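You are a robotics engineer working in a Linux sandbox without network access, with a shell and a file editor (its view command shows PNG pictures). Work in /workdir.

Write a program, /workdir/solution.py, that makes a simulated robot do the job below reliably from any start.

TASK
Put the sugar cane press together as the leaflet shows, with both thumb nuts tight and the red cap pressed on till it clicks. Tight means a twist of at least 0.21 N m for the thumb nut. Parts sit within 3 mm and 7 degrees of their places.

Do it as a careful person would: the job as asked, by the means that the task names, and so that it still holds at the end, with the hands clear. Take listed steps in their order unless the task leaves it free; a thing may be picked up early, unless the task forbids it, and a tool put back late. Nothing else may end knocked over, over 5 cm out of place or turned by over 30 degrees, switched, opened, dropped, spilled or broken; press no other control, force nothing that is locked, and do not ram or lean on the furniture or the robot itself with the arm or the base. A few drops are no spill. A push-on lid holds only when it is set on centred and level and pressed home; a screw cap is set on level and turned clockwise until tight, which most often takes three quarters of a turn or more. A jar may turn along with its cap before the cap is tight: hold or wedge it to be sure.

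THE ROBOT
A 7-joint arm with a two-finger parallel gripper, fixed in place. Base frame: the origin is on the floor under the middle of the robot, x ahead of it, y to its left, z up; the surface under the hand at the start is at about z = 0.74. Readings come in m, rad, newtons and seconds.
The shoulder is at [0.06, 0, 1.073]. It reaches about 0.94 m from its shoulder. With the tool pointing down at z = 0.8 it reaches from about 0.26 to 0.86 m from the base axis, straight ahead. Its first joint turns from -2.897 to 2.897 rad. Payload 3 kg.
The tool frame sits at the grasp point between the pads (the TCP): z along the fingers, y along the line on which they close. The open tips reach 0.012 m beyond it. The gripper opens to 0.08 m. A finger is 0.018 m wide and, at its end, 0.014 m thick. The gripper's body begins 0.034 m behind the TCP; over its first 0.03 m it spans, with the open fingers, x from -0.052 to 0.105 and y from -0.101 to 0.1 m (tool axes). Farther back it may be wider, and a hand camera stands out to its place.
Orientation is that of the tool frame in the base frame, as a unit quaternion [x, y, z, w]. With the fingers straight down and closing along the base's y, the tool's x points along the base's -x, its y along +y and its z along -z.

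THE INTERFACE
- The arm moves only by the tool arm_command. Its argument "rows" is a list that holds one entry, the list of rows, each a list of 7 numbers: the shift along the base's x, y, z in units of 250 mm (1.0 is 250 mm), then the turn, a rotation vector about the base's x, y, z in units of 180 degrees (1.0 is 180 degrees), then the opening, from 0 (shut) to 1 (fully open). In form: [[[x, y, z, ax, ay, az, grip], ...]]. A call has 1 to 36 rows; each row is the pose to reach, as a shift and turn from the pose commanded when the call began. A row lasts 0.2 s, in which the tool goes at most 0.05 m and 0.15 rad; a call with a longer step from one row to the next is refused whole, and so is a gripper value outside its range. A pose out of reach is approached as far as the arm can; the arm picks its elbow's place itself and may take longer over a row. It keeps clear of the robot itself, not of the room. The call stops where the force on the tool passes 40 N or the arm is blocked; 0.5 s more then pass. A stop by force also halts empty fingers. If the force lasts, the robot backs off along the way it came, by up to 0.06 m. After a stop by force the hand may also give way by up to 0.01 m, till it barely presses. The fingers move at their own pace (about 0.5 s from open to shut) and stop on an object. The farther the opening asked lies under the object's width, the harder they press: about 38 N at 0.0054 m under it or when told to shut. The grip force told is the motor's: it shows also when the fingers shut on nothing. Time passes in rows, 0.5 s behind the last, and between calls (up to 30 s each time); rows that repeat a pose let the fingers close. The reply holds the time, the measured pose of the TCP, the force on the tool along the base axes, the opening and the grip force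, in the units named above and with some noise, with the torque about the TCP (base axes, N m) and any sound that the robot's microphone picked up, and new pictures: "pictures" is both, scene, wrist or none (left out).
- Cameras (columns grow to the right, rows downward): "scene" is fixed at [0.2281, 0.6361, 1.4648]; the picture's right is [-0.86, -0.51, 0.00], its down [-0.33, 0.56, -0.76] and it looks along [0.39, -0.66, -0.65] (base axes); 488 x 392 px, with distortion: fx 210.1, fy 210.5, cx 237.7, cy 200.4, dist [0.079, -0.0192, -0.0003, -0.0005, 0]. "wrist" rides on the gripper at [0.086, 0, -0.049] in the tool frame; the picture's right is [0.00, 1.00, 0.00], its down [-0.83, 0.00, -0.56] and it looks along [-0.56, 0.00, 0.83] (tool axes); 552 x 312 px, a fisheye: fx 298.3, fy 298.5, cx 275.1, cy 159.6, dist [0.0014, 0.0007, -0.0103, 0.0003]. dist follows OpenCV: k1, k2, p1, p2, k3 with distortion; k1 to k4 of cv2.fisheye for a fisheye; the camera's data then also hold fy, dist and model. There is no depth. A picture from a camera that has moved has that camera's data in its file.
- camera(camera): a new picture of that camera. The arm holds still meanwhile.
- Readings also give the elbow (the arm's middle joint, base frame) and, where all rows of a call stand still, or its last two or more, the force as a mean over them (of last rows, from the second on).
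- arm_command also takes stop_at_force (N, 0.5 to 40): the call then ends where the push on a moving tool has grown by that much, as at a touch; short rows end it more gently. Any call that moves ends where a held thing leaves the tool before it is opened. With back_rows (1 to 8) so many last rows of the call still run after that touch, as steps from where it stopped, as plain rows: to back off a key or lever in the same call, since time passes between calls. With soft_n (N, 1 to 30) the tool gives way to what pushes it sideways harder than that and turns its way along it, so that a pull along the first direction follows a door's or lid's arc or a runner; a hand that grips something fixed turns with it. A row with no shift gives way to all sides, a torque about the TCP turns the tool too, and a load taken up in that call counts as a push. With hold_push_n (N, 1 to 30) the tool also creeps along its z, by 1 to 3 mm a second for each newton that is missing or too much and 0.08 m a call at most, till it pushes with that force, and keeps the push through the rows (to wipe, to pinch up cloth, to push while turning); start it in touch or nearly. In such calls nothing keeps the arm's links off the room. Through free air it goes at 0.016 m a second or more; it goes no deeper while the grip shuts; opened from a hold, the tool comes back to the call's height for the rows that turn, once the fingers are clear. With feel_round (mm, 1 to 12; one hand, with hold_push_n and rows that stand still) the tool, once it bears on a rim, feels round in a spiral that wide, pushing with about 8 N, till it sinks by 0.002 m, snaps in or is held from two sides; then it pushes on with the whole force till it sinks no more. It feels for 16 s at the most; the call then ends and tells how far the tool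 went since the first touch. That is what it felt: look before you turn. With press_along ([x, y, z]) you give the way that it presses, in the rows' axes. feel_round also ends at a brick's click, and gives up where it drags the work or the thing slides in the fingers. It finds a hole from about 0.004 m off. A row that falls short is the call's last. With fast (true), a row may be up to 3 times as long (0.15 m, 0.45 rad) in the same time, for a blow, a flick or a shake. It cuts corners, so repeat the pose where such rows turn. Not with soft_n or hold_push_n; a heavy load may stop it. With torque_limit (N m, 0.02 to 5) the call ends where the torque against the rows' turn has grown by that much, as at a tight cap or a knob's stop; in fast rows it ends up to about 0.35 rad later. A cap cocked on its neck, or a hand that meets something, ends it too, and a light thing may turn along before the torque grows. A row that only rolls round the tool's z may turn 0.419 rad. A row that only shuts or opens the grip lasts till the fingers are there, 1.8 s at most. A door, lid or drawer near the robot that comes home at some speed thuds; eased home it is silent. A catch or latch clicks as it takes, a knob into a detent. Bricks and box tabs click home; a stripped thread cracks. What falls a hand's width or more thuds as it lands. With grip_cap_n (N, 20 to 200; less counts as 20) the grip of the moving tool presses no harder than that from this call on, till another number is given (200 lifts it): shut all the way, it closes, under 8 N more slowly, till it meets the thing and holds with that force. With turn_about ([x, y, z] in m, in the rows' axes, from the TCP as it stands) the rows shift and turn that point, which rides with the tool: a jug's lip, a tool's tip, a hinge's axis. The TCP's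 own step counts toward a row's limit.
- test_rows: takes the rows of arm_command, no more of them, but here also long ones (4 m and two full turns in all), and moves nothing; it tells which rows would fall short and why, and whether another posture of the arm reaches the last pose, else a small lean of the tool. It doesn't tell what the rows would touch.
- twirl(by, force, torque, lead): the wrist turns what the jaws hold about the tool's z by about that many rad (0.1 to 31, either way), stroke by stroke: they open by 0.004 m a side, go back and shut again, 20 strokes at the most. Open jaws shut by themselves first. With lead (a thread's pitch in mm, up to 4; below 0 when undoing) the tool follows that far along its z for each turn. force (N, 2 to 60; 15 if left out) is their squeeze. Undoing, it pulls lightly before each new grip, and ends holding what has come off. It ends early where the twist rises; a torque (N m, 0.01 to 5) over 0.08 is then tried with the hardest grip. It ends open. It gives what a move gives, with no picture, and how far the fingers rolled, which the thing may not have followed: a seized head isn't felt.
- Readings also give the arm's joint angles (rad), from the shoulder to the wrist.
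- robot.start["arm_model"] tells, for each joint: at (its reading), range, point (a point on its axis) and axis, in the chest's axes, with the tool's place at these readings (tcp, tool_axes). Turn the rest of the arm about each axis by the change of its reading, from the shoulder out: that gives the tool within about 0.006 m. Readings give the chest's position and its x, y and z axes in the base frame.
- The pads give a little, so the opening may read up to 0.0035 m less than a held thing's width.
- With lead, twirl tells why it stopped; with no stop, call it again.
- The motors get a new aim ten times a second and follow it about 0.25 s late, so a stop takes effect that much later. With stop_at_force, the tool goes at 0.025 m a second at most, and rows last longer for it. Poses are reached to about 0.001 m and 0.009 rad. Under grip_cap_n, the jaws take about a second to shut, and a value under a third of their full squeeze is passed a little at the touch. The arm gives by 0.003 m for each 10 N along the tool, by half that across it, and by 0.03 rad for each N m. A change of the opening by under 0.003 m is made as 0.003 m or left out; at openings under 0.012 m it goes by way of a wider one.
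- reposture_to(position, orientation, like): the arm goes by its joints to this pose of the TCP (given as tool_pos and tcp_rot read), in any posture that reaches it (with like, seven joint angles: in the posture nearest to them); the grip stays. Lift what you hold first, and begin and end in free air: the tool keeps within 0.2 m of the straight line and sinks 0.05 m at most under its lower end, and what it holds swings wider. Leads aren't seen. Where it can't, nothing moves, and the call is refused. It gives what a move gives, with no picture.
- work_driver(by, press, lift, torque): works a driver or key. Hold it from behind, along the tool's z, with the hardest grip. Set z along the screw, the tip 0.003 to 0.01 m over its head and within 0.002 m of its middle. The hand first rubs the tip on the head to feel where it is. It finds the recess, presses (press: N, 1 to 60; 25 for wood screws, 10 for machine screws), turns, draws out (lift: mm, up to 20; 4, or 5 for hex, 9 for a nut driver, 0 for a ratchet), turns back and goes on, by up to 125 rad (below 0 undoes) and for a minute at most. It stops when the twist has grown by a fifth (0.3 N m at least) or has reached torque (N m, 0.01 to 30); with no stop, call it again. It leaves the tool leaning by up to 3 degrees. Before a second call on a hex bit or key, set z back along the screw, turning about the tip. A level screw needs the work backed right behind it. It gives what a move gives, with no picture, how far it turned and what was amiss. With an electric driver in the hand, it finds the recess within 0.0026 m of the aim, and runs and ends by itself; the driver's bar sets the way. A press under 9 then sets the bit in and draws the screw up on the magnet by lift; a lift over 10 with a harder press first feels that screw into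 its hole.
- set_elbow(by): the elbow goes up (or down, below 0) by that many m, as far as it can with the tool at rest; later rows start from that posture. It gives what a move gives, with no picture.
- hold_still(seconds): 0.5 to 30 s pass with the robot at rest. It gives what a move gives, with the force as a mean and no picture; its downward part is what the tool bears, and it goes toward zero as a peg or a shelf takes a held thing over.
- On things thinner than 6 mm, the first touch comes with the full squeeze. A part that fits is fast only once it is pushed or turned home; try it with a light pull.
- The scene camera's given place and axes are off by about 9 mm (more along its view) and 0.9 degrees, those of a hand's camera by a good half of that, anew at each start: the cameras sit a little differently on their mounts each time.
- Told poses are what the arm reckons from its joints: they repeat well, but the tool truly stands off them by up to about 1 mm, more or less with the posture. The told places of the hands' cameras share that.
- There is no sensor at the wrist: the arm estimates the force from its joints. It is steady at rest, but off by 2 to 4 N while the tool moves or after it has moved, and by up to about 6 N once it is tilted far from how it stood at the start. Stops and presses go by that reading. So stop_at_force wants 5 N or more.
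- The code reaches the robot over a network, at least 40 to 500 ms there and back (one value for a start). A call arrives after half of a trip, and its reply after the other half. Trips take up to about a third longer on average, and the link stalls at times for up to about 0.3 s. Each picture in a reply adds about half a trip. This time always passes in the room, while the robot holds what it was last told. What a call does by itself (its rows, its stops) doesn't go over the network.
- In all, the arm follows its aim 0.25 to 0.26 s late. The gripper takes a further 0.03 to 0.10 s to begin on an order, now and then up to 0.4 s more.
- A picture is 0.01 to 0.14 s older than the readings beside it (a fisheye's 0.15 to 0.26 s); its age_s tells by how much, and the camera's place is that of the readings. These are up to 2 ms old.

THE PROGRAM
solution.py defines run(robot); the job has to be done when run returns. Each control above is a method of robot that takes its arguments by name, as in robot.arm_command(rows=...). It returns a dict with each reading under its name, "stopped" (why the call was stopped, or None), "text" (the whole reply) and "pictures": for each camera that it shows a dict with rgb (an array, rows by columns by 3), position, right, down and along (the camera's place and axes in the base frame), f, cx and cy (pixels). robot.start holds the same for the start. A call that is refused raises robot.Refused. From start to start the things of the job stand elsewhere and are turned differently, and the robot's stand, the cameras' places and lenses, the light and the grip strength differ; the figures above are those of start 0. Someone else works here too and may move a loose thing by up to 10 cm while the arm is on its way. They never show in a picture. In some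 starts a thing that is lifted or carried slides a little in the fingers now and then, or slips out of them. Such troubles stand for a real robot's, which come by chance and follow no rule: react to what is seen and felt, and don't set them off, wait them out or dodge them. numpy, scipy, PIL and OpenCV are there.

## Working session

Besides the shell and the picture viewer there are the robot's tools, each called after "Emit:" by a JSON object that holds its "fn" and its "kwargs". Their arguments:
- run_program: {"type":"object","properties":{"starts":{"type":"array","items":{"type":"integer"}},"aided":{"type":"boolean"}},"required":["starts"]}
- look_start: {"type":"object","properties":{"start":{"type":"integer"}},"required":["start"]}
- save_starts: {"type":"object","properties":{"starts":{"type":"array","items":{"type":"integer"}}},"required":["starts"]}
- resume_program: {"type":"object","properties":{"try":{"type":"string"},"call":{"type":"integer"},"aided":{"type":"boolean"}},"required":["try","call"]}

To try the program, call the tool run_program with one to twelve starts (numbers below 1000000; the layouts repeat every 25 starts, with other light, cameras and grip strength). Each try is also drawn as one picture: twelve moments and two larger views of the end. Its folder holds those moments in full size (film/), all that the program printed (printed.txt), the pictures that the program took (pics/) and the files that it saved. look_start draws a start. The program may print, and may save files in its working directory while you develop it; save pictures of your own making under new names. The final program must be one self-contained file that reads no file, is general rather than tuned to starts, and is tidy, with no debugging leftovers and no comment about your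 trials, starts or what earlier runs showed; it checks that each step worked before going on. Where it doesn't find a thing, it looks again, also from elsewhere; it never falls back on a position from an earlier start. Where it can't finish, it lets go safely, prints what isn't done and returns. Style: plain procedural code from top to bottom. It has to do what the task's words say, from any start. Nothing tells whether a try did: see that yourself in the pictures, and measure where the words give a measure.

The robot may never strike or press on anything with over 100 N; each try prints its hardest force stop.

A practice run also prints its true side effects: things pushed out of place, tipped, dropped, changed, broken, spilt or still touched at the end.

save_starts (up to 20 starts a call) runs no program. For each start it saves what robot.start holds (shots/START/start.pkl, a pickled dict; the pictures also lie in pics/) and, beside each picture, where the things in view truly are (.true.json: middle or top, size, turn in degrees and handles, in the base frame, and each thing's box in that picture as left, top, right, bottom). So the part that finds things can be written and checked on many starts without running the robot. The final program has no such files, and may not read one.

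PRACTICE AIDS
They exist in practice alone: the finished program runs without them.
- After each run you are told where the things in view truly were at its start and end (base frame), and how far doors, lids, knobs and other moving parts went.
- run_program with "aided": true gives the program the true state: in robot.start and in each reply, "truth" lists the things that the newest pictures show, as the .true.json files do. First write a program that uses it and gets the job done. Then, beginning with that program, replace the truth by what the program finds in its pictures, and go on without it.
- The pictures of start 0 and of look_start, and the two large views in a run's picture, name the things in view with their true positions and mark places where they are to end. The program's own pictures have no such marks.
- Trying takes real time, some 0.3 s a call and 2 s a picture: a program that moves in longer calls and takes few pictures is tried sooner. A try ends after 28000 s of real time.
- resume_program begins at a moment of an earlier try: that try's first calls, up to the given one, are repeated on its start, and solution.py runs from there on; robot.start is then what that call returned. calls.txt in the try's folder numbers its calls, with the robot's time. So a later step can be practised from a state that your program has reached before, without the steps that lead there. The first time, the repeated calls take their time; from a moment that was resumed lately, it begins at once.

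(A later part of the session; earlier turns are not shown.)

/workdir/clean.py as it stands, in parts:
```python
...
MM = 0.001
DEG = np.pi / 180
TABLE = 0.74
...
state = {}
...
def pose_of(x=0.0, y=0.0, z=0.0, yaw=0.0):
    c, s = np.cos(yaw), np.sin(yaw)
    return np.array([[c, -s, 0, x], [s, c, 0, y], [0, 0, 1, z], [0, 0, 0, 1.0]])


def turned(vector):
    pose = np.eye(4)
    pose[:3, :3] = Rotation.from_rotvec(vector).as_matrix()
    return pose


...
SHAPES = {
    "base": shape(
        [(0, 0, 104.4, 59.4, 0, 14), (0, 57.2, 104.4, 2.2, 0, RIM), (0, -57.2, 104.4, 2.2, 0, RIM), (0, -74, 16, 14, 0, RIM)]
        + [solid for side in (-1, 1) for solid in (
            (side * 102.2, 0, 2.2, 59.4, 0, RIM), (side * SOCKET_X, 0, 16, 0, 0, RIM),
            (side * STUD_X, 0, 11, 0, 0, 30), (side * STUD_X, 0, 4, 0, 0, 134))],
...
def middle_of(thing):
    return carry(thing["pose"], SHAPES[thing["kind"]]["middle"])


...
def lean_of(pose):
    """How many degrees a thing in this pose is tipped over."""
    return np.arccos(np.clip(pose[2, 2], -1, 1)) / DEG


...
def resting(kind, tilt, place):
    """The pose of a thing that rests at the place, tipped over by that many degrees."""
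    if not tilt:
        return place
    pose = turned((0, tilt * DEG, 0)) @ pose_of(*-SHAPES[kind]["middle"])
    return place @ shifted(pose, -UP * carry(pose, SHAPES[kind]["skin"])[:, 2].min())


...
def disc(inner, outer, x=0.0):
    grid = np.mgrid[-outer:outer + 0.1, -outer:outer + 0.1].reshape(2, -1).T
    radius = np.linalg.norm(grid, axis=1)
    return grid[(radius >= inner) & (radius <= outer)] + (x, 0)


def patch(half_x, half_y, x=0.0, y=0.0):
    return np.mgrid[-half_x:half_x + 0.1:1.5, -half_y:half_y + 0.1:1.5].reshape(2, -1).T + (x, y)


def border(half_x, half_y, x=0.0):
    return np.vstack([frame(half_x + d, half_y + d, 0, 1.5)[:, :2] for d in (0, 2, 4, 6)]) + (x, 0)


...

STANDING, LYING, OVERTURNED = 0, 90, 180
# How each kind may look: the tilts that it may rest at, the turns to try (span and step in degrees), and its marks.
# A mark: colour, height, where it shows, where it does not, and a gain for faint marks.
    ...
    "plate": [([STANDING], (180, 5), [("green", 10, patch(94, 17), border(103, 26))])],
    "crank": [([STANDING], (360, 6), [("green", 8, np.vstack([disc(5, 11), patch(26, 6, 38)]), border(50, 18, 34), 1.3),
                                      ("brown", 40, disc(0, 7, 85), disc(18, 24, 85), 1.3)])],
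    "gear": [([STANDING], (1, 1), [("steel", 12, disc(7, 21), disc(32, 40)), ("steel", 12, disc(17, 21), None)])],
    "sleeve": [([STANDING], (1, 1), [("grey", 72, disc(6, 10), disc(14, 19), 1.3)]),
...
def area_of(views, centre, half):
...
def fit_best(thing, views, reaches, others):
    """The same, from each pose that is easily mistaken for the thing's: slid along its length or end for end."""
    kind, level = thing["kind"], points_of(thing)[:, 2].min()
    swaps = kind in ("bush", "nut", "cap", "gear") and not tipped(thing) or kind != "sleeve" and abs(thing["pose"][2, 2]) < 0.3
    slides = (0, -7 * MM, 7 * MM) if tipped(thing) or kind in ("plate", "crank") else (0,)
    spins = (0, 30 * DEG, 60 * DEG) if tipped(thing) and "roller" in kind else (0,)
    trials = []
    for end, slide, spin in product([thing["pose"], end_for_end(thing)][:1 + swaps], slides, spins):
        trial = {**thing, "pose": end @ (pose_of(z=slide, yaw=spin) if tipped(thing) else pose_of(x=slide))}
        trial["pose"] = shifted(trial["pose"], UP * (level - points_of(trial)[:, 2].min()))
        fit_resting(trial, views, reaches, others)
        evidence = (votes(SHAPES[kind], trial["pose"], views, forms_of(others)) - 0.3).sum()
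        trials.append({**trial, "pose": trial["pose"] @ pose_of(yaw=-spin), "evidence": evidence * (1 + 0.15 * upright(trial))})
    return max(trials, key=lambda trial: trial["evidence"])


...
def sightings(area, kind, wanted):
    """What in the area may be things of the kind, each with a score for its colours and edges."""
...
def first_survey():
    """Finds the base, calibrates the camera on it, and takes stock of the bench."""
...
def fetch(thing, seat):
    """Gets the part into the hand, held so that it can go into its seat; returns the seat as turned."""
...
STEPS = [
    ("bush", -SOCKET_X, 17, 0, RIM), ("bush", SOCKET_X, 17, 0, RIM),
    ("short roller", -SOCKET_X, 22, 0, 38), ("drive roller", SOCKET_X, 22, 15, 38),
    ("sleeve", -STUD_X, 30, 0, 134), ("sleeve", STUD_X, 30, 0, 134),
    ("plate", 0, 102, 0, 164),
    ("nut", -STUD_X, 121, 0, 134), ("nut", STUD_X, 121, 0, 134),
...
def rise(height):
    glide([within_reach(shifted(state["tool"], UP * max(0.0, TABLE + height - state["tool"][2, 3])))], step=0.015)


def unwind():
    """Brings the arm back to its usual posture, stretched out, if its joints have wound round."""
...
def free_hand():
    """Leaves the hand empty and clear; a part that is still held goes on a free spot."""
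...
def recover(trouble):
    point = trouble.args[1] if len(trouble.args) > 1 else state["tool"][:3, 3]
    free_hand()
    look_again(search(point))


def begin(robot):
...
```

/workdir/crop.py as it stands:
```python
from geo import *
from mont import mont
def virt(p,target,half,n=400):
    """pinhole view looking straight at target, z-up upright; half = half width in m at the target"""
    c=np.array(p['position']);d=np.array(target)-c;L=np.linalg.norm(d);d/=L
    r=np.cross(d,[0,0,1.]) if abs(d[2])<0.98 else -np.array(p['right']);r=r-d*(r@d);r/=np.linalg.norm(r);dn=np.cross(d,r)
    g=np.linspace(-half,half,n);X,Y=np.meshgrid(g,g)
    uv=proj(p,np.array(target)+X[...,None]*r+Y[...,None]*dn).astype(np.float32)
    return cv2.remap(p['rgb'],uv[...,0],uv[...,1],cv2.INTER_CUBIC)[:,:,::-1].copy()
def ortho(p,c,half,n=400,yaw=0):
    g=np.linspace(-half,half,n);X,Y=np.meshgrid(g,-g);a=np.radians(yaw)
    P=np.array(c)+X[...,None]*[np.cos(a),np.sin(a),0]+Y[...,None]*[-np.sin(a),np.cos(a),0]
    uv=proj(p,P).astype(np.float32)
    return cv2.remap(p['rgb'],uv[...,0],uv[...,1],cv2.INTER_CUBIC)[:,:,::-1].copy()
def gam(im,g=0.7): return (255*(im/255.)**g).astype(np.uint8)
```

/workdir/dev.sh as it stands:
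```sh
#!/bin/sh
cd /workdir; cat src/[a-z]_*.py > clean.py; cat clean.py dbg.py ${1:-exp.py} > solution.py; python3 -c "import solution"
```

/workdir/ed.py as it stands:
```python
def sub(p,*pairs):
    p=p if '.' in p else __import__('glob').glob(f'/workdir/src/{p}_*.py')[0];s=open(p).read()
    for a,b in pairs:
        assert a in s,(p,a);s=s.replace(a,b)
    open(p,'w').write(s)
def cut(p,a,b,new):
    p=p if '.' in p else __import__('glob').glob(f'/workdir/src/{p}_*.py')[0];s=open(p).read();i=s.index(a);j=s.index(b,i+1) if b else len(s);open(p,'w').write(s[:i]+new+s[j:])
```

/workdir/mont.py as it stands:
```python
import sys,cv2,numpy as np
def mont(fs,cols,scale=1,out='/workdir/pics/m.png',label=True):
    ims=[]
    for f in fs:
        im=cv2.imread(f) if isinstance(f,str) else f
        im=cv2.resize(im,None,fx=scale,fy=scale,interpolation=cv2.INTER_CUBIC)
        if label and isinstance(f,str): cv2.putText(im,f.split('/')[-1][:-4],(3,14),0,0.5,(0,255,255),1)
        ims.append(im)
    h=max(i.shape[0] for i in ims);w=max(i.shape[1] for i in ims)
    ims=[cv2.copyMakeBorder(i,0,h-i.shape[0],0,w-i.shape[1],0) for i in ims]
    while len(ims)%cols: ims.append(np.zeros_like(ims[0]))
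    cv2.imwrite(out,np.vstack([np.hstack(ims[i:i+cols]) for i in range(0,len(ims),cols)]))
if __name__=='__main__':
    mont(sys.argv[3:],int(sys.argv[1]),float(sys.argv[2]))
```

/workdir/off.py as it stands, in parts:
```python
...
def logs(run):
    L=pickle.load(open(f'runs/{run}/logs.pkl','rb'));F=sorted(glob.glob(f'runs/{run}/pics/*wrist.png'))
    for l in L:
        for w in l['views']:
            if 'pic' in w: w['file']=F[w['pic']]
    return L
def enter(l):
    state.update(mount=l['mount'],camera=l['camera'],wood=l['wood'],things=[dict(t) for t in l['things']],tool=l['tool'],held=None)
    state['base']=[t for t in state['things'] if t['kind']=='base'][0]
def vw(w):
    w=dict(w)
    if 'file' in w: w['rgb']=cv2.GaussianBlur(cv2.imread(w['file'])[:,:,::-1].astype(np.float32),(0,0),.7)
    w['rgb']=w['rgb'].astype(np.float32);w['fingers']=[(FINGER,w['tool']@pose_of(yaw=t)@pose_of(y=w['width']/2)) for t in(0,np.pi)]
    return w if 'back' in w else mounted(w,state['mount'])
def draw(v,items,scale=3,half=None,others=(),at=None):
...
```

```bash
cd /workdir && grep -n -E "crank" runs/034_start20/printed.txt | head -8 | cut -c1-200; grep -n -E "stock" runs/034_start18/printed.txt runs/034_start21/printed.txt | head -30 | cut -c1-120; cat lv.py; cat > t23.py <<'E'
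from off import *
ims=[]
for run,c in (('034_start18',(.684,-.133)),('034_start20',(.679,-.325)),('034_start21',(.803,-.125))):
    L=logs(run);l=[x for x in L if x['tag']=='stock' and "missing ['crank']" in x['txt']][0];enter(l);print(run,l['n'])
    for w in l['views'][:3]:
        v=vw(w);ims.append(draw(v,[(SHAPES['cap'],pose_of(0,0,0))],3,210,at=np.array([*c,TABLE+.012])))
cv2.imwrite('pics/m.png',np.vstack([np.hstack(ims[i:i+3]) for i in (0,3,6)]))
E
python3 t23.py
```

```text
1:1 74 stock base cpu 40 missing [] leaflet 0.87; holder 0.78; drive roller 0.80; short roller 0.62; plate 0.80; crank 0.75; gear 0.79; gear 0.72; sleeve 0.76; sleeve 0.73; bush 0.80; bush 0.71; nut 0
2:2 111 located crank 0.67/0.68 d [0.7 0.6] 1
3:3 119 located crank 0.67/0.58 d [0.3 0. ] 0
4:4 128 gripped crank w 21.5 lean -0 0.65 F 42 at [-54.   64.2  53.5]
7:  forget crank [768.5 -47.8  22. ] up 1.00 yaw -130 w 0.0
8:5 150 stock base cpu 1 missing ['crank']  DOUBT crank 0.35 0.26 [ 673.9 -360.6   22. ] up 1.00 yaw -149; crank 0.34 0.19 [ 677.7 -345.7   22. ] up 1.00 yaw -139; crank 0.24 0.15 [ 649.3 -350.1   22.
9:6 169 stock base cpu 1 missing ['crank']  DOUBT crank 0.31 0.25 [ 681.2 -352.5   22. ] up 1.00 yaw -142; crank 0.23 0.14 [ 654.  -341.4   22. ] up 1.00 yaw 179; crank 0.19 0.12 [ 681.3 -356.5   22. 
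11:8 247 stock base cpu 7 missing ['crank']  DOUBT crank 0.35 0.24 [ 670.  -355.7   22. ] up 1.00 yaw -157; crank 0.26 0.19 [713.8 148.2  36. ] up 1.00 yaw -63; crank 0.22 0.17 [709.4 146.   36. ] up 
runs/034_start18/printed.txt:1:1 74 stock base cpu 19 missing [] leaflet 0.83; holder 0.85; drive roller 0.68; short rol
runs/034_start18/printed.txt:10:6 134 stock base cpu 1 missing ['crank']  DOUBT crank 0.33 0.26 [ 699.3 -136.3   22. ] u
runs/034_start18/printed.txt:12:8 154 stock base cpu 1 missing ['crank']  DOUBT crank 0.32 0.25 [ 691.1 -137.5   22. ] u
runs/034_start18/printed.txt:14:10 173 stock base cpu 2 missing ['crank']  DOUBT crank 0.29 0.23 [562.9  47.   36. ] up 
runs/034_start18/printed.txt:16:12 249 stock base cpu 4 missing ['crank']  DOUBT crank 0.40 0.30 [ 690.2 -147.    22. ] 
runs/034_start18/printed.txt:18:14 272 stock base cpu 1 missing ['crank']  DOUBT crank 0.32 0.25 [ 689.2 -132.2   22. ] 
runs/034_start18/printed.txt:20:16 291 stock base cpu 2 missing ['crank']  DOUBT crank 0.36 0.26 [ 686.5 -101.5   22. ] 
runs/034_start18/printed.txt:30:20 334 stock base cpu 2 missing [] crank 0.45 [ 692.2 -129.6   22. ] up 1.00 yaw -73; ge
runs/034_start18/printed.txt:39:24 376 stock base cpu 1 missing [] gear 0.80 [ 623.5 -228.2    8. ] up 1.00 yaw -4
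runs/034_start18/printed.txt:48:28 421 stock base cpu 1 missing [] gear 0.80 [ 625.2 -231.3    8. ] up 1.00 yaw -3
runs/034_start18/printed.txt:63:37 489 stock base cpu 1 missing [] plate 0.90 [ 450.8 -156.5    6. ] up 1.00 yaw 10
runs/034_start18/printed.txt:73:41 529 stock base cpu 0 missing [] plate 0.90 [ 449.9 -156.8    6. ] up 1.00 yaw 10
runs/034_start21/printed.txt:1:1 66 stock base cpu 40 missing [] leaflet 0.80; holder 0.75; drive roller 0.71; short rol
runs/034_start21/printed.txt:9:5 135 stock base cpu 2 missing [] crank 0.37 [ 723.9 -143.9   22. ] up 1.00 yaw 165
runs/034_start21/printed.txt:18:9 174 stock base cpu 2 missing ['crank']  DOUBT crank 0.28 0.25 [ 772.4 -139.5   22. ] u
runs/034_start21/printed.txt:19:10 186 stock base cpu 1 missing ['crank']  DOUBT crank 0.32 0.27 [ 773.2 -140.1   22. ] 
runs/034_start21/printed.txt:21:12 202 stock base cpu 1 missing ['crank']  DOUBT crank 0.34 0.26 [ 772.8 -140.4   22. ] 
runs/034_start21/printed.txt:23:14 273 stock base cpu 5 missing ['crank']  DOUBT crank 0.37 0.31 [ 772.7 -140.8   22. ] 
runs/034_start21/printed.txt:24:15 296 stock base cpu 2 missing ['crank']  DOUBT crank 0.34 0.30 [ 773.3 -139.5   22. ] 
runs/034_start21/printed.txt:26:17 312 stock base cpu 2 missing ['crank']  DOUBT crank 0.28 0.22 [ 769.8 -135.6   22. ] 
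runs/034_start21/printed.txt:36:21 347 stock base cpu 2 missing ['crank'] gear 0.81 [793.3  72.1   8. ] up 1.00 yaw -4 D
runs/034_start21/printed.txt:38:23 363 stock base cpu 2 missing ['crank']  DOUBT crank 0.28 0.22 [ 767.2 -133.5   22. ] 
runs/034_start21/printed.txt:41:25 435 stock base cpu 6 missing ['crank']  DOUBT crank 0.31 0.26 [ 774.6 -142.2   22. ] 
runs/034_start21/printed.txt:42:26 458 stock base cpu 2 missing ['crank']  DOUBT crank 0.30 0.26 [ 785.4 -144.8   22. ] 
runs/034_start21/printed.txt:44:28 474 stock base cpu 1 missing ['crank']  DOUBT crank 0.30 0.24 [ 769.4 -140.4   22. ] 
runs/034_start21/printed.txt:53:32 507 stock base cpu 3 missing ['crank'] gear 0.73 [795.9  72.4   8. ] up 1.00 yaw -5 D
runs/034_start21/printed.txt:55:34 525 stock base cpu 1 missing ['crank']  DOUBT crank 0.28 0.22 [ 781.3 -140.3   22. ] 
runs/034_start21/printed.txt:57:36 544 stock base cpu 2 missing ['crank']  DOUBT crank 0.26 0.21 [ 769.2 -128.4   22. ] 
runs/034_start21/printed.txt:60:38 616 stock base cpu 4 missing ['crank']  DOUBT crank 0.35 0.28 [ 781. -142.   22.] up 
runs/034_start21/printed.txt:61:39 637 stock base cpu 2 missing ['crank']  DOUBT crank 0.30 0.26 [ 782.1 -142.7   22. ] 
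# usage: lv.py rundir cols scale half n1 n2r n3.k ...   (half=0: whole picture; r: no overlay)
from off import *
if __name__=='__main__':
    L=logs(sys.argv[1]);ims=[];half=int(sys.argv[4])
    for n in sys.argv[5:]:
        raw=n.endswith('r');n=n.rstrip('r');k=-1
        if '.' in n: n,k=n.split('.');k=int(k)
        l=[x for x in L if x['n']==int(n)][0];state['mount']=l['mount'];v=vw(l['views'][k]);sc=float(sys.argv[3])
        items=[(SHAPES[l['kind']],l['pose'])] if l['kind'] in SHAPES else []
        im=draw(v,[] if raw else items,sc,half,at=middle_of(l))
        cv2.putText(im,f"{l['n']} {l['tag']}",(3,14),0,.5,(255,255,255));ims.append(im)
    mont(ims,int(sys.argv[2]),1)
034_start18 6
034_start20 5
034_start21 9
```

View /workdir/pics/m.png

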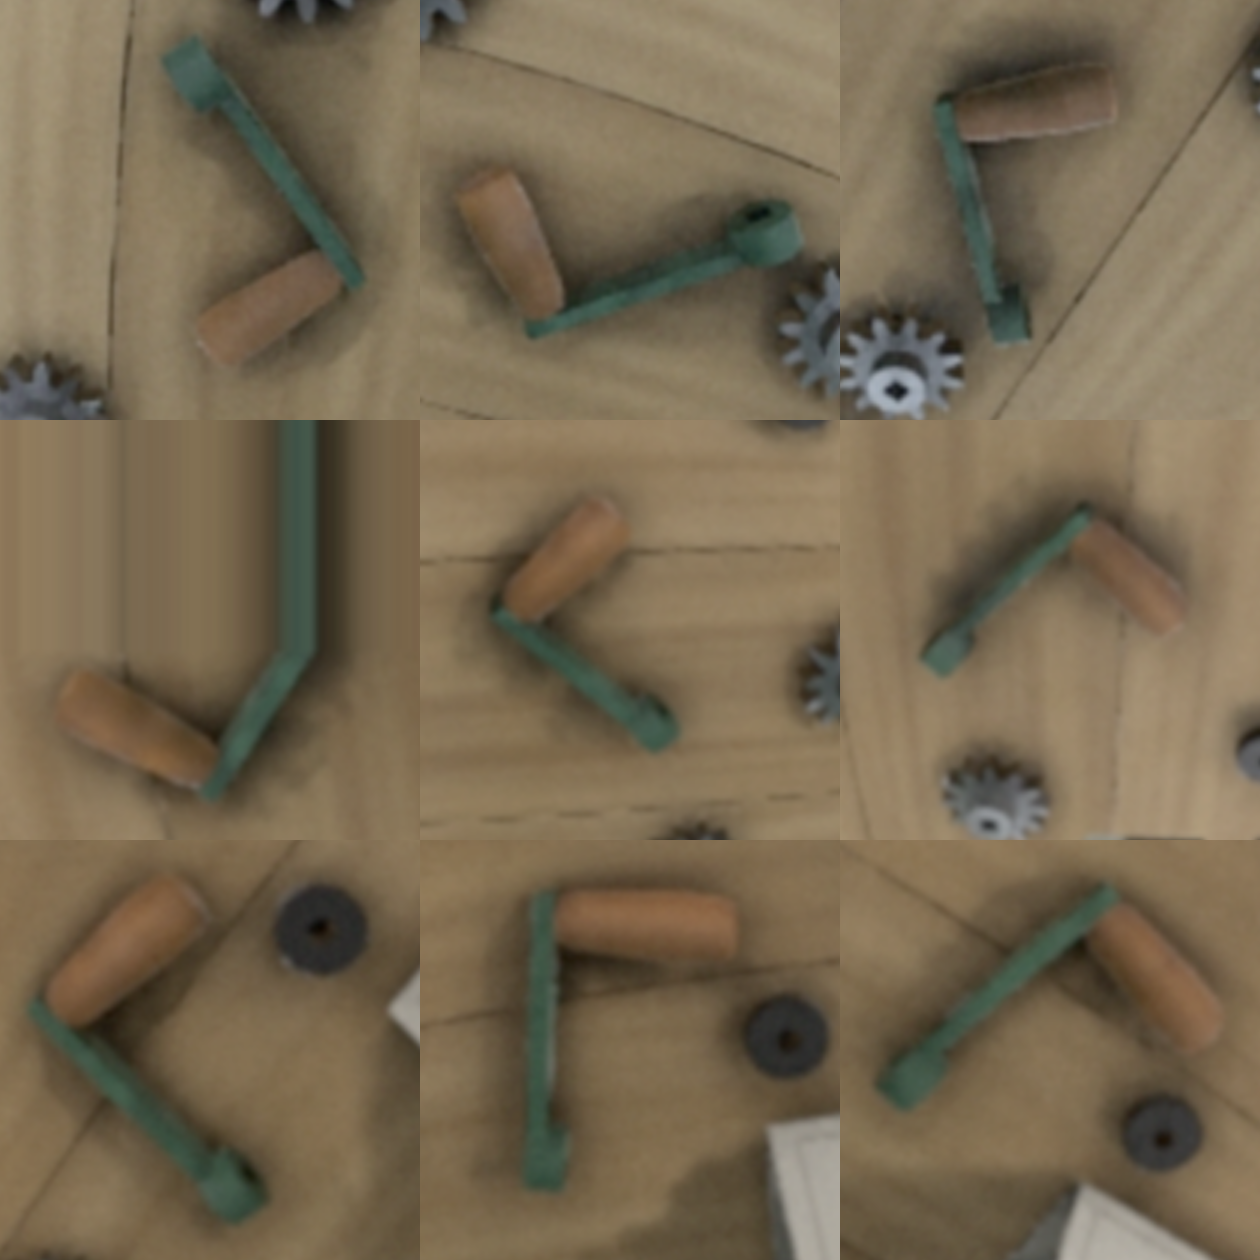

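```bash
cd /workdir && cat t12.py; python3 - <<'E'
from ed import *
sub('b',("""    \"\"\"The pose of a thing that rests at the place, tipped over by that many degrees.\"\"\"
    if not tilt:
        return place
    pose = turned((0, tilt * DEG, 0)) @ pose_of(*-SHAPES[kind]["middle"])
""","""    \"\"\"The pose of a thing that rests at the place, tipped over by that many degrees; the crank tips round its arm.\"\"\"
    if not tilt:
        return place
    axis = np.array((1, 0, 0) if kind == "crank" else (0, 1, 0))
    pose = turned(axis * tilt * DEG) @ pose_of(*-SHAPES[kind]["middle"])
"""))
sub('d',("""STANDING, LYING, OVERTURNED = 0, 90, 180
""","""def crank_looks():
    standing = [("green", 8, np.vstack([disc(5, 11), patch(26, 6, 38)]), border(50, 18, 34), 1.3),
                ("brown", 40, disc(0, 7, 85), disc(18, 24, 85), 1.3)]
    looks = [([STANDING], (360, 6), standing)]
    for side in (-1, 1):
        arm, beside = patch(40, 2, -20, 18 * side), np.vstack([patch(30, 2, -20, y * side) for y in (2, 34)])
        lying = [("green", 13, arm, beside, 1.2), ("green", 14, disc(0, 6) + (-60, 15 * side), None),
                 ("brown", 14, patch(6, 18, 24, -14 * side), patch(6, 14, 24, 42 * side), 1.3)]
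        looks.append(([86 * side], (360, 6), lying))
    return looks


STANDING, LYING, OVERTURNED = 0, 90, 180
"""),
("""    "crank": [([STANDING], (360, 6), [("green", 8, np.vstack([disc(5, 11), patch(26, 6, 38)]), border(50, 18, 34), 1.3),
                                      ("brown", 40, disc(0, 7, 85), disc(18, 24, 85), 1.3)])],
""","""    "crank": crank_looks(),
"""),
("""or kind != "sleeve" and abs(thing["pose"][2, 2]) < 0.3""","""or kind not in ("sleeve", "crank") and abs(thing["pose"][2, 2]) < 0.3"""))
E
cat src/[a-z]_*.py > clean.py; cat > t24.py <<'E'
from off import *
print(SHAPES['crank']['middle']*1000)
ims=[]
for run,c in (('034_start18',(.684,-.133)),('034_start20',(.679,-.325)),('034_start21',(.803,-.125))):
    L=logs(run)
    for k,l in enumerate([x for x in L if x['tag']=='stock' and "missing ['crank']" in x['txt']][:4]):
        enter(l);V=[vw(w) for w in l['views']];t0=time.time()
        area=area_of(V,np.array(c),.22)
        S=sightings(area,'crank',1)
        print(run,l['n'],len(V),round(time.time()-t0),[(round(t['agree'],2),round(t['score'],2),round(lean_of(t['pose'])),np.round(middle_of(t)[:2]*1000).tolist()) for t in S[:3]])
        if k==0:
            for v in V[:3]: ims.append(draw(v,[(SHAPES['crank'],S[0]['pose'])],3,210,at=np.array([*c,TABLE+.012])))
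cv2.imwrite('pics/m.png',np.vstack([np.hstack(ims[i:i+3]) for i in (0,3,6)]))
E
python3 t24.py
```

```text
from off import *
def redo(run,n,kind):
    L=logs(run);l=[x for x in L if x['n']==n][0];enter(l);V=[vw(w) for w in l['views']]
    old=[x for x in L if x['n']<n][-1]['things']
    state['things']=[t for t in state['things'] if t['kind']!=kind or 'seat' in t or any(o['kind']==kind and gap(o['pose'],t['pose'])<1e-3 for o in old)]
    c=np.mean([unproject(v,v['centre']-(0,59),TABLE+.02) for v in V],0);t0=time.time()
    area=area_of(V,c,.22);S=sightings(area,kind,1)
    print(run,n,round(time.time()-t0,1),[(round(x['agree'],2),round(x['score'],2),round(x['evidence']),round(lean_of(x['pose'])),np.round(middle_of(x)*1000-(0,0,740))) for x in S[:2]])
    return draw(V[1],[(SHAPES[kind],x['pose']) for x in S[:1]],2.5,150,at=middle_of(S[0])) if S else np.zeros((300,300,3),np.uint8)
if __name__=='__main__':
  ims=[redo(*a) for a in [('027_start13',41,'drive roller'),('027_start13',54,'drive roller'),('027_start8',16,'bush'),('027_start8',21,'bush'),('027_start1',25,'bush'),('027_start5',18,'bush'),('027_start11',13,'bush'),('027_start15',13,'bush'),('027_start11',60,'sleeve'),('026_start62',29,'short roller'),('026_start74',113,'crank'),('027_start7',26,'short roller')]]
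  mont(ims,4,1)
[56.29  0.   21.96]
034_start18 6 3 9 [(np.float32(0.66), np.float32(0.65), 86, [701.0, -138.0]), (np.float32(0.35), np.float32(0.27), 0, [699.0, -136.0]), (np.float32(0.36), np.float32(0.22), 86, [758.0, -146.0])]
034_start18 8 3 6 [(np.float32(0.69), np.float32(0.68), 86, [701.0, -139.0]), (np.float32(0.34), np.float32(0.26), 0, [692.0, -146.0]), (np.float32(0.33), np.float32(0.21), 0, [592.0, 112.0])]
034_start18 10 3 5 [(np.float32(0.74), np.float32(0.73), 86, [701.0, -139.0]), (np.float32(0.38), np.float32(0.26), 86, [695.0, -140.0]), (np.float32(0.36), np.float32(0.25), 86, [755.0, -137.0])]
034_start18 12 24 9 [(np.float32(0.75), np.float32(0.75), 86, [700.0, -139.0]), (np.float32(0.42), np.float32(0.32), 0, [690.0, -147.0]), (np.float32(0.39), np.float32(0.27), 86, [762.0, -137.0])]
034_start20 5 3 4 [(np.float32(0.52), np.float32(0.52), 86, [674.0, -342.0]), (np.float32(0.35), np.float32(0.26), 0, [674.0, -360.0]), (np.float32(0.33), np.float32(0.19), 0, [678.0, -346.0])]
034_start20 6 3 4 [(np.float32(0.63), np.float32(0.63), 86, [675.0, -342.0]), (np.float32(0.29), np.float32(0.24), 0, [683.0, -350.0]), (np.float32(0.22), np.float32(0.15), 86, [674.0, -342.0])]
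034_start20 8 24 5 [(np.float32(0.7), np.float32(0.7), 86, [674.0, -341.0]), (np.float32(0.47), np.float32(0.29), 86, [689.0, -357.0]), (np.float32(0.34), np.float32(0.24), 0, [669.0, -355.0])]
034_start20 9 3 4 [(np.float32(0.43), np.float32(0.43), 86, [681.0, -348.0]), (np.float32(0.32), np.float32(0.26), 0, [682.0, -350.0]), (np.float32(0.33), np.float32(0.2), 86, [689.0, -350.0])]
034_start21 9 3 4 [(np.float32(0.6), np.float32(0.6), 86, [785.0, -132.0]), (np.float32(0.3), np.float32(0.26), 0, [790.0, -146.0]), (np.float32(0.31), np.float32(0.24), 0, [694.0, -43.0])]
034_start21 10 3 3 [(np.float32(0.59), np.float32(0.59), 86, [785.0, -132.0]), (np.float32(0.31), np.float32(0.26), 0, [774.0, -141.0]), (np.float32(0.22), np.float32(0.17), 0, [703.0, -18.0])]
034_start21 12 3 3 [(np.float32(0.61), np.float32(0.61), 86, [786.0, -131.0]), (np.float32(0.34), np.float32(0.27), 0, [770.0, -144.0]), (np.float32(0.35), np.float32(0.25), 86, [787.0, -128.0])]
034_start21 14 24 7 [(np.float32(0.61), np.float32(0.61), 86, [785.0, -132.0]), (np.float32(0.38), np.float32(0.31), 0, [773.0, -141.0]), (np.float32(0.31), np.float32(0.21), 86, [787.0, -127.0])]
```

```bash
cd /workdir && python3 - <<'E'
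from ed import *
sub('d',("patch(40, 2, -20, 18 * side), np.vstack([patch(30, 2, -20, y * side)","patch(40, 2, -14, 18 * side), np.vstack([patch(30, 2, -16, y * side)"),
("(-60, 15 * side)","(-56, 15 * side)"),("patch(6, 18, 24, -14 * side), patch(6, 14, 24, 42 * side)","patch(6, 18, 28, -14 * side), patch(6, 14, 28, 42 * side)"))
E
cat src/[a-z]_*.py > clean.py; python3 t24.py | sed 's/np.float32//g' | cut -c1-110;  timeout 300 python3 t16.py '[(11,86),(11,-86)]' 5 2>&1 | cut -c1-150
```

```text
[56.29  0.   21.96]
034_start18 6 3 7 [((0.66), (0.65), 86, [701.0, -138.0]), ((0.35), (0.27), 0, [699.0, -136.0]), ((0.34), (0.22
034_start18 8 3 8 [((0.68), (0.67), 86, [701.0, -139.0]), ((0.34), (0.26), 0, [692.0, -146.0]), ((0.33), (0.21
034_start18 10 3 6 [((0.74), (0.74), 86, [701.0, -139.0]), ((0.37), (0.26), 86, [752.0, -137.0]), ((0.32), (0.
034_start18 12 24 11 [((0.75), (0.74), 86, [700.0, -139.0]), ((0.42), (0.32), 0, [690.0, -147.0]), ((0.4), (0.
034_start20 5 3 5 [((0.54), (0.53), 86, [674.0, -342.0]), ((0.35), (0.26), 0, [674.0, -360.0]), ((0.33), (0.19
034_start20 6 3 5 [((0.65), (0.65), 86, [675.0, -342.0]), ((0.29), (0.24), 0, [683.0, -350.0]), ((0.23), (0.14
034_start20 8 24 6 [((0.7), (0.7), 86, [674.0, -341.0]), ((0.46), (0.27), 86, [689.0, -357.0]), ((0.34), (0.24
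034_start20 9 3 3 [((0.62), (0.62), 86, [675.0, -342.0]), ((0.32), (0.26), 0, [682.0, -350.0]), ((0.26), (0.16
034_start21 9 3 4 [((0.6), (0.6), 86, [785.0, -132.0]), ((0.3), (0.26), 0, [790.0, -146.0]), ((0.31), (0.24), 
034_start21 10 3 4 [((0.58), (0.57), 86, [785.0, -132.0]), ((0.31), (0.26), 0, [774.0, -141.0]), ((0.22), (0.1
034_start21 12 3 3 [((0.61), (0.61), 86, [786.0, -131.0]), ((0.34), (0.27), 0, [770.0, -144.0]), ((0.27), (0.1
034_start21 14 24 6 [((0.61), (0.61), 86, [785.0, -132.0]), ((0.38), (0.31), 0, [773.0, -141.0]), ((0.3), (0.2
L0 crank 86 s0 r0.74 1s ok: w21 -25>55 6
L14 crank 86 s100 r0.89 1s ok: w21 -15>-15 86; w21 45>-40 5
L4 crank 86 s200 r0.73 3s ok: w21 0>0 86; w21 45>-40 5
L21 crank 86 s300 r0.77 1s ok: w21 -25>55 6
L8 crank 86 s400 r0.78 0s FAIL at [ 0.83 -0.11] ways 0: 
L5 crank -86 s1 r0.78 4s ok: w21 -5>0 91; w21 45>-40 5
L22 crank -86 s101 r0.48 0s ok: w21 45>-40 1
L10 crank -86 s201 r0.98 0s FAIL at [ 0.5  -0.83] ways 0: 
L0 crank -86 s301 r0.85 2s ok: w21 15>15 86; w21 45>-40 5
L14 crank -86 s401 r0.86 0s ok: w21 -25>55 6
```

View /workdir/pics/m.png

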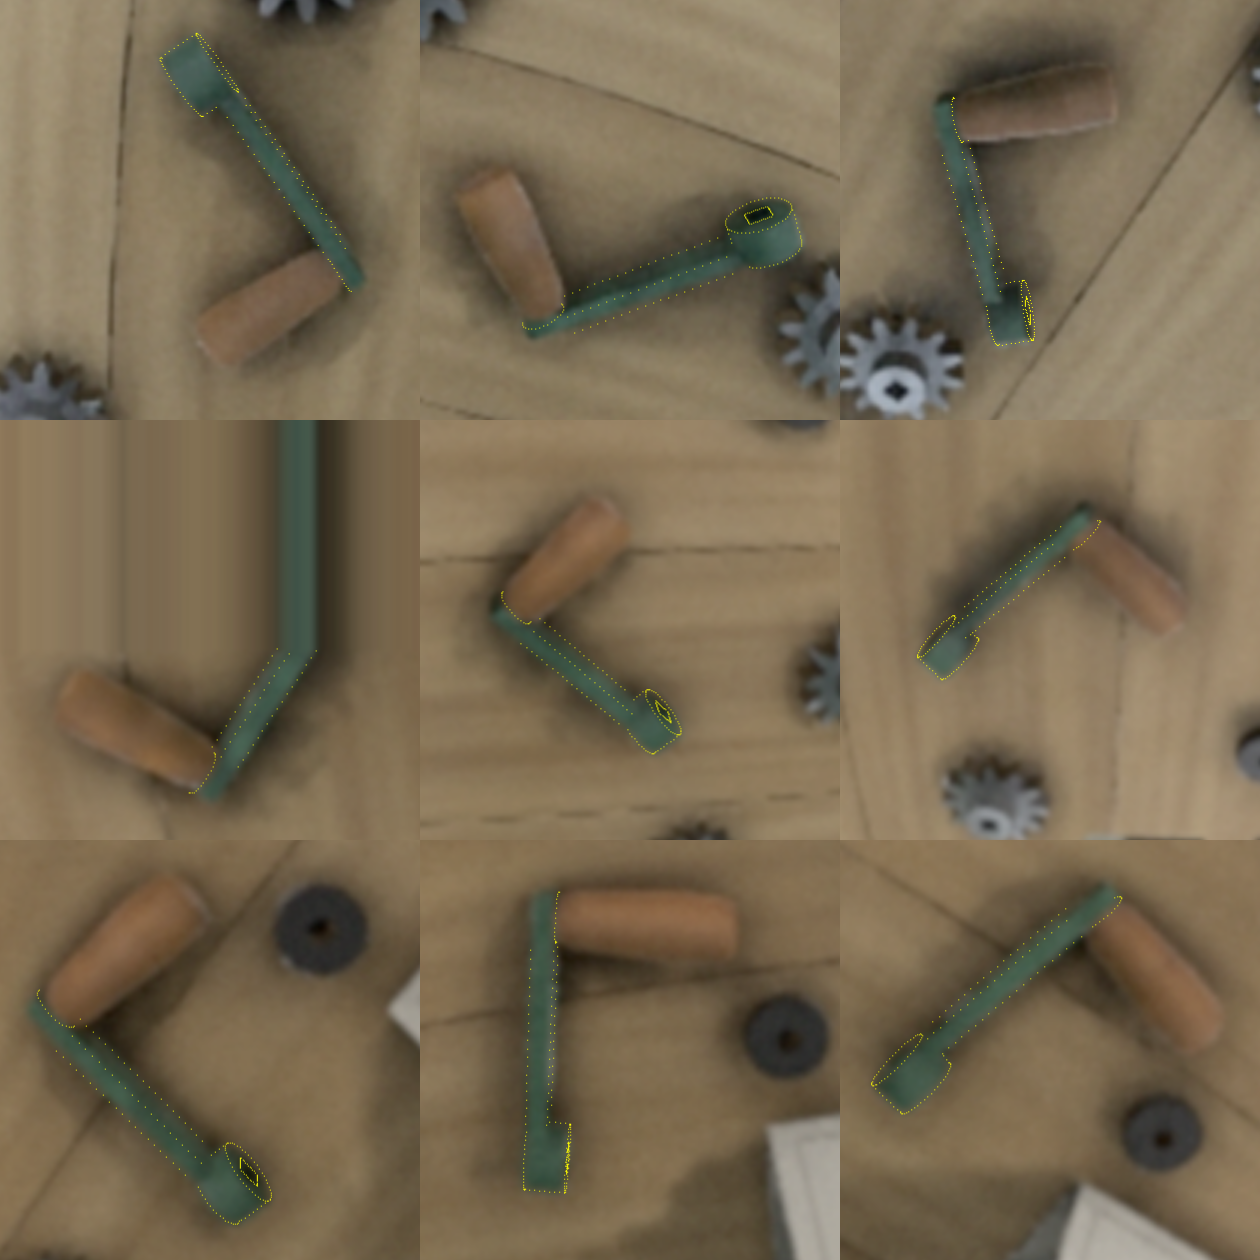

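```bash
cd /workdir && cat > exp_crank.py <<'E'
def experiment(robot):
    begin(robot); rise(0.3); unwind(); first_survey()
    kind, x, z, turn, entry = STEPS[11]; seat = pose_of(x * MM, 0, z * MM, turn * DEG); trouble = None
    for k in range(4):
        try:
            if trouble: recover(trouble)
            trouble = None
            fetch([t for t in state["things"] if t["kind"] == kind][0], seat); print("RESULT ok"); rise(0.06); free_hand(); break
        except (Trouble, robot.Refused) as e:
            print("Setback:", e.args[0]); trouble = e
E
./dev.sh exp_crank.py; for s in 18 20 21; do echo; awk '/wrist/ {print substr($0,1,70)}' runs/034_start$s/calls.txt | sed -n '22,30p'; done
```

```text
(no output)
```

```bash
cd /workdir && sed -n '1,4p' runs/034_start18/calls.txt | cut -c1-200; for s in 18:134 20:150 21:174; do echo; python3 - <<E
import re
s,t="$s".split(':')
for ln in open(f'runs/034_start{s}/calls.txt'):
    m=re.match(r'\s*(\d+)\D+([\d.]+)',ln)
    if m and int(t)-6<float(m[2])<int(t)+2: print(ln.strip()[:100])
E
done
```

```text
1 1.4 s arm_command
2 2.4 s arm_command
3 4.9 s arm_command
4 5.9 s arm_command

64 128.5 s arm_command
65 129.6 s arm_command
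66 133.4 s arm_command
67 134.4 s arm_command

60 144.9 s arm_command
61 148.7 s arm_command
62 149.8 s arm_command

85 169.9 s arm_command
86 170.8 s arm_command
87 172.9 s arm_command
88 173.8 s arm_command
```

Emit:
{"fn": "resume_program", "kwargs": {"try": "034_start18", "call": 67}}

```text
start 18: the program ran to its end; ended at 347 s after 97 calls; force stops 0; side effects: none; picture: runs/035_start18/film.png
truly, at the start (base frame, m): cane press base middle [0.706, 0.095, 0.807], turned 4.0 degrees; brass bush middle [0.641, 0.407, 0.75], turned -146.0 degrees; short roller middle [0.58, 0.283, 0.798], turned -109.0 degrees; spacer sleeve middle [0.646, 0.485, 0.776], turned -46.0 degrees; gear wheel middle [0.702, -0.038, 0.752], turned -107.0 degrees; brass bush middle [0.538, 0.045, 0.75], turned -148.0 degrees; drive roller middle [0.51, 0.406, 0.811], turned 43.0 degrees; spacer sleeve middle [0.607, 0.359, 0.776], turned 13.0 degrees; gear wheel middle [0.623, -0.228, 0.752], turned 26.0 degrees; top plate middle [0.452, -0.154, 0.746], turned 11.0 degrees; crank middle [0.74, -0.17, 0.771], turned -68.0 degrees; thumb nut middle [0.47, 0.085, 0.747], turned -37.0 degrees; thumb nut middle [0.743, -0.335, 0.747], turned -63.0 degrees; spindle cap middle [0.81, -0.14, 0.748], turned -91.0 degrees
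truly, at the end (base frame, m): cane press base middle [0.706, 0.095, 0.807], turned 4.0 degrees; brass bush middle [0.641, 0.407, 0.75], turned -146.0 degrees; short roller middle [0.58, 0.283, 0.798], turned -109.0 degrees; spacer sleeve middle [0.646, 0.485, 0.776], turned -46.0 degrees; gear wheel middle [0.702, -0.038, 0.752], turned -107.0 degrees; brass bush middle [0.538, 0.045, 0.75], turned -148.0 degrees; drive roller middle [0.51, 0.406, 0.811], turned 43.0 degrees; spacer sleeve middle [0.607, 0.359, 0.776], turned 13.0 degrees; gear wheel middle [0.623, -0.228, 0.752], turned 26.0 degrees; top plate middle [0.452, -0.154, 0.746], turned 11.0 degrees; crank middle [0.572, -0.409, 0.771], turned 1.0 degrees; thumb nut middle [0.47, 0.085, 0.747], turned -37.0 degrees; thumb nut middle [0.743, -0.335, 0.747], turned -63.0 degrees; spindle cap middle [0.81, -0.14, 0.748], turned -91.0 degrees; mug middle [0.94, -0.43, 0.787], turned -50.0 degrees
sh 0.80; nut 0.83; nut 0.83; cap 0.82
2 250 located crank 0.68/0.69 d [-0.4  0.1] -1 up 0.1
3 259 located crank 0.64/0.53 d [0.2 0.1] -1 up 0.1
4 266 gripped crank w 21.8 lean 0 0.78 F 28 at [-47.1  84.7   7.1]
5 271 held crank 0.81 d [-0.  0.  0.] rot [ 0.1 -0.2 -0. ]  
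6 276 set down crank [ 586.3 -408.8   12. ] up -0.00 yaw -90 tilt 86 lean 0
7 279 located crank 0.71/0.73 d [ 1.6 -0.3] 0 up -0.0
8 290 located crank 0.67/0.63 d [0.1 0.4] 0 up -0.0
9 297 gripped crank w 21.6 lean 45 0.58 F 28 at [ 32.4 -83.6  39.1]
10 308 held crank 0.63 d [ 0.2 -0.  -0.4] rot [ 0.2 -0.7  0.2]  
11 313 set down crank [ 585.5 -409.8   22. ] up 1.00 yaw 120 tilt 5 lean -40
12 319 located crank 0.82/0.82 d [ 0.5 -0.7] -3
13 322 located crank 0.80/0.78 d [-0.2  0.2] -0
14 330 gripped crank w 23.2 lean 0 0.68 F 28 at [ 0.   0.  13.7]
RESULT ok
15 339 held crank 0.74 d [-0.1  0.   0.2] rot [-0.   1.  -0.1]  
16 347 set down crank [ 587.3 -408.6   22. ] up 1.00 yaw -1 tilt 0 lean -0
END 347 cpu 59
real 341
```

Emit:
{"fn": "resume_program", "kwargs": {"try": "034_start20", "call": 62}}

```text
start 20: the program ran to its end; ended at 328 s after 77 calls; force stops 0; side effects: none; picture: runs/036_start20/film.png
truly, at the start (base frame, m): cane press base middle [0.634, 0.103, 0.807], turned -88.0 degrees; brass bush middle [0.465, -0.017, 0.75], turned 33.0 degrees; short roller middle [0.521, 0.475, 0.798], turned -150.0 degrees; spacer sleeve middle [0.498, 0.242, 0.776], turned -137.0 degrees; gear wheel middle [0.709, -0.213, 0.752], turned -178.0 degrees; brass bush middle [0.758, 0.159, 0.75], turned -70.0 degrees; drive roller middle [0.643, 0.525, 0.811], turned -110.0 degrees; spacer sleeve middle [0.657, 0.328, 0.776], turned 139.0 degrees; gear wheel middle [0.823, -0.278, 0.752], turned 50.0 degrees; top plate middle [0.432, -0.252, 0.746], turned -141.0 degrees; crank middle [0.778, -0.036, 0.771], turned -130.0 degrees; thumb nut middle [0.476, -0.111, 0.747], turned 73.0 degrees; thumb nut middle [0.58, -0.263, 0.747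], turned -82.0 degrees; spindle cap middle [0.655, -0.064, 0.748], turned -38.0 degrees
truly, at the end (base frame, m): cane press base middle [0.634, 0.103, 0.807], turned -88.0 degrees; brass bush middle [0.465, -0.017, 0.75], turned 33.0 degrees; short roller middle [0.521, 0.475, 0.798], turned -150.0 degrees; spacer sleeve middle [0.498, 0.242, 0.776], turned -137.0 degrees; gear wheel middle [0.709, -0.213, 0.752], turned -178.0 degrees; brass bush middle [0.758, 0.159, 0.75], turned -70.0 degrees; drive roller middle [0.643, 0.525, 0.811], turned -110.0 degrees; spacer sleeve middle [0.657, 0.328, 0.776], turned 139.0 degrees; gear wheel middle [0.823, -0.278, 0.752], turned 50.0 degrees; top plate middle [0.432, -0.252, 0.746], turned -141.0 degrees; crank middle [0.595, -0.454, 0.771], turned 0.0 degrees; thumb nut middle [0.476, -0.111, 0.747], turned 73.0 degrees; thumb nut middle [0.58, -0.263, 0.747], turned -82.0 degrees; spindle cap middle [0.655, -0.064, 0.748], turned -38.0 degrees
1 225 stock base cpu 60 missing [] leaflet 0.84; holder 0.78; drive roller 0.76; short roller 0.61; plate 0.82; crank 0.68 [ 674.1 -340.9   13.5] up 0.07 yaw -135; gear 0.84; gear 0.74; sleeve 0.77; sleeve 0.74; bush 0.76; bush 0.80; nut 0.87; nut 0.72; cap 0.84
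2 263 located crank 0.67/0.66 d [0.3 0.2] -0 up 0.1
  * joints [-0.5  0.6 -0.1  1.9 -2.3  0.1 -0.7]
3 273 located crank 0.66/0.69 d [-0.3  0.4] 0 up 0.1
4 280 gripped crank w 21.5 lean 40 0.52 F 42 at [ 33.6 -84.2  37.4]
5 290 held crank 0.49 d [ 0.2 -0.  -0.3] rot [ 0.2 -1.   0.2]  
6 296 set down crank [ 608.1 -454.8   22. ] up 1.00 yaw 120 tilt 6 lean -40
7 302 located crank 0.74/0.74 d [-0.9 -1. ] -3
8 305 located crank 0.60/0.64 d [0.  0.9] 0
9 312 gripped crank w 23.2 lean -0 0.61 F 42 at [ 0.2  0.3 13.9]
RESULT ok
10 322 held crank 0.65 d [-0.4  0.   0.5] rot [0.  1.2 0.6]  
11 328 set down crank [ 610.1 -453.5   22. ] up 1.00 yaw 0 tilt 0 lean -1
END 328 cpu 68
real 330
```

Emit:
{"fn": "resume_program", "kwargs": {"try": "034_start21", "call": 88}}

```text
start 21: the program ran to its end; ended at 336 s after 78 calls; force stops 0; side effects: none; picture: runs/037_start21/film.png
truly, at the start (base frame, m): cane press base middle [0.638, 0.098, 0.807], turned -94.0 degrees; brass bush middle [0.71, -0.052, 0.75], turned 148.0 degrees; short roller middle [0.827, 0.466, 0.798], turned 108.0 degrees; spacer sleeve middle [0.727, 0.239, 0.776], turned 12.0 degrees; gear wheel middle [0.817, -0.244, 0.752], turned 161.0 degrees; brass bush middle [0.58, 0.378, 0.75], turned -35.0 degrees; drive roller middle [0.678, 0.57, 0.811], turned -141.0 degrees; spacer sleeve middle [0.483, 0.345, 0.776], turned -20.0 degrees; gear wheel middle [0.794, 0.074, 0.752], turned -94.0 degrees; top plate middle [0.448, 0.044, 0.746], turned -76.0 degrees; crank middle [0.732, -0.143, 0.771], turned 174.0 degrees; thumb nut middle [0.542, -0.058, 0.747], turned 17.0 degrees; thumb nut middle [0.807, -0.072, 0.747], turned 151.0 degrees; spindle cap middle [0.627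, -0.224, 0.748], turned 86.0 degrees
truly, at the end (base frame, m): cane press base middle [0.638, 0.098, 0.807], turned -94.0 degrees; brass bush middle [0.71, -0.052, 0.75], turned 148.0 degrees; short roller middle [0.827, 0.466, 0.798], turned 108.0 degrees; spacer sleeve middle [0.727, 0.239, 0.776], turned 12.0 degrees; gear wheel middle [0.817, -0.244, 0.752], turned 161.0 degrees; brass bush middle [0.58, 0.378, 0.75], turned -35.0 degrees; drive roller middle [0.678, 0.57, 0.811], turned -141.0 degrees; spacer sleeve middle [0.483, 0.345, 0.776], turned -20.0 degrees; gear wheel middle [0.794, 0.074, 0.752], turned -94.0 degrees; top plate middle [0.448, 0.044, 0.746], turned -76.0 degrees; crank middle [0.64, -0.401, 0.771], turned 0.0 degrees; thumb nut middle [0.542, -0.058, 0.747], turned 17.0 degrees; thumb nut middle [0.807, -0.072, 0.747], turned 151.0 degrees; spindle cap middle [0.627, -0.224, 0.748], turned 86.0 degrees; mug middle [0.94, -0.43, 0.787], turned -50.0 degrees; lime middle [0.97, -0.32, 0.763], turned -90.0 degrees
1 242 stock base cpu 51 missing [] leaflet 0.80; holder 0.78; drive roller 0.69; short roller 0.62; plate 0.80; crank 0.68 [ 785.5 -132.2   13.5] up 0.07 yaw 167; gear 0.75; gear 0.68; sleeve 0.82; sleeve 0.59; bush 0.71; bush 0.74; nut 0.75; nut 0.72; cap 0.75
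2 280 located crank 0.66/0.66 d [-0.2  0.1] -0 up 0.1
3 285 located crank 0.64/0.57 d [ 1.  -0.8] -0 up 0.1
4 294 gripped crank w 21.8 lean -25 0.42 F 28 at [-42.6  84.2  26. ]
5 304 held crank 0.70 d [ 1.9  0.  -0.1] rot [-0.8  1.5  0.4] SLID 
6 309 set down crank [ 655.3 -399.5   22. ] up 1.00 yaw -30 tilt 6 lean 53
7 315 located crank 0.75/0.76 d [0.2 0. ] -1
8 317 located crank 0.61/0.56 d [0.5 0.2] -1
9 323 gripped crank w 23.2 lean 0 0.50 F 29 at [-0.   0.  13.6]
RESULT ok
10 330 held crank 0.64 d [-0.2  0.   0.1] rot [-0.  -0.3  0. ]  
11 336 set down crank [ 654.2 -401.5   22. ] up 1.00 yaw 0 tilt 0 lean 0
END 336 cpu 58
real 354
```

```bash
cd /workdir && ./dev.sh && rm -rf src_038 && cp -r src src_038; df -h /workdir | tail -1
```

```text
/dev/vda        252G  3.2G   78G   4% /
```

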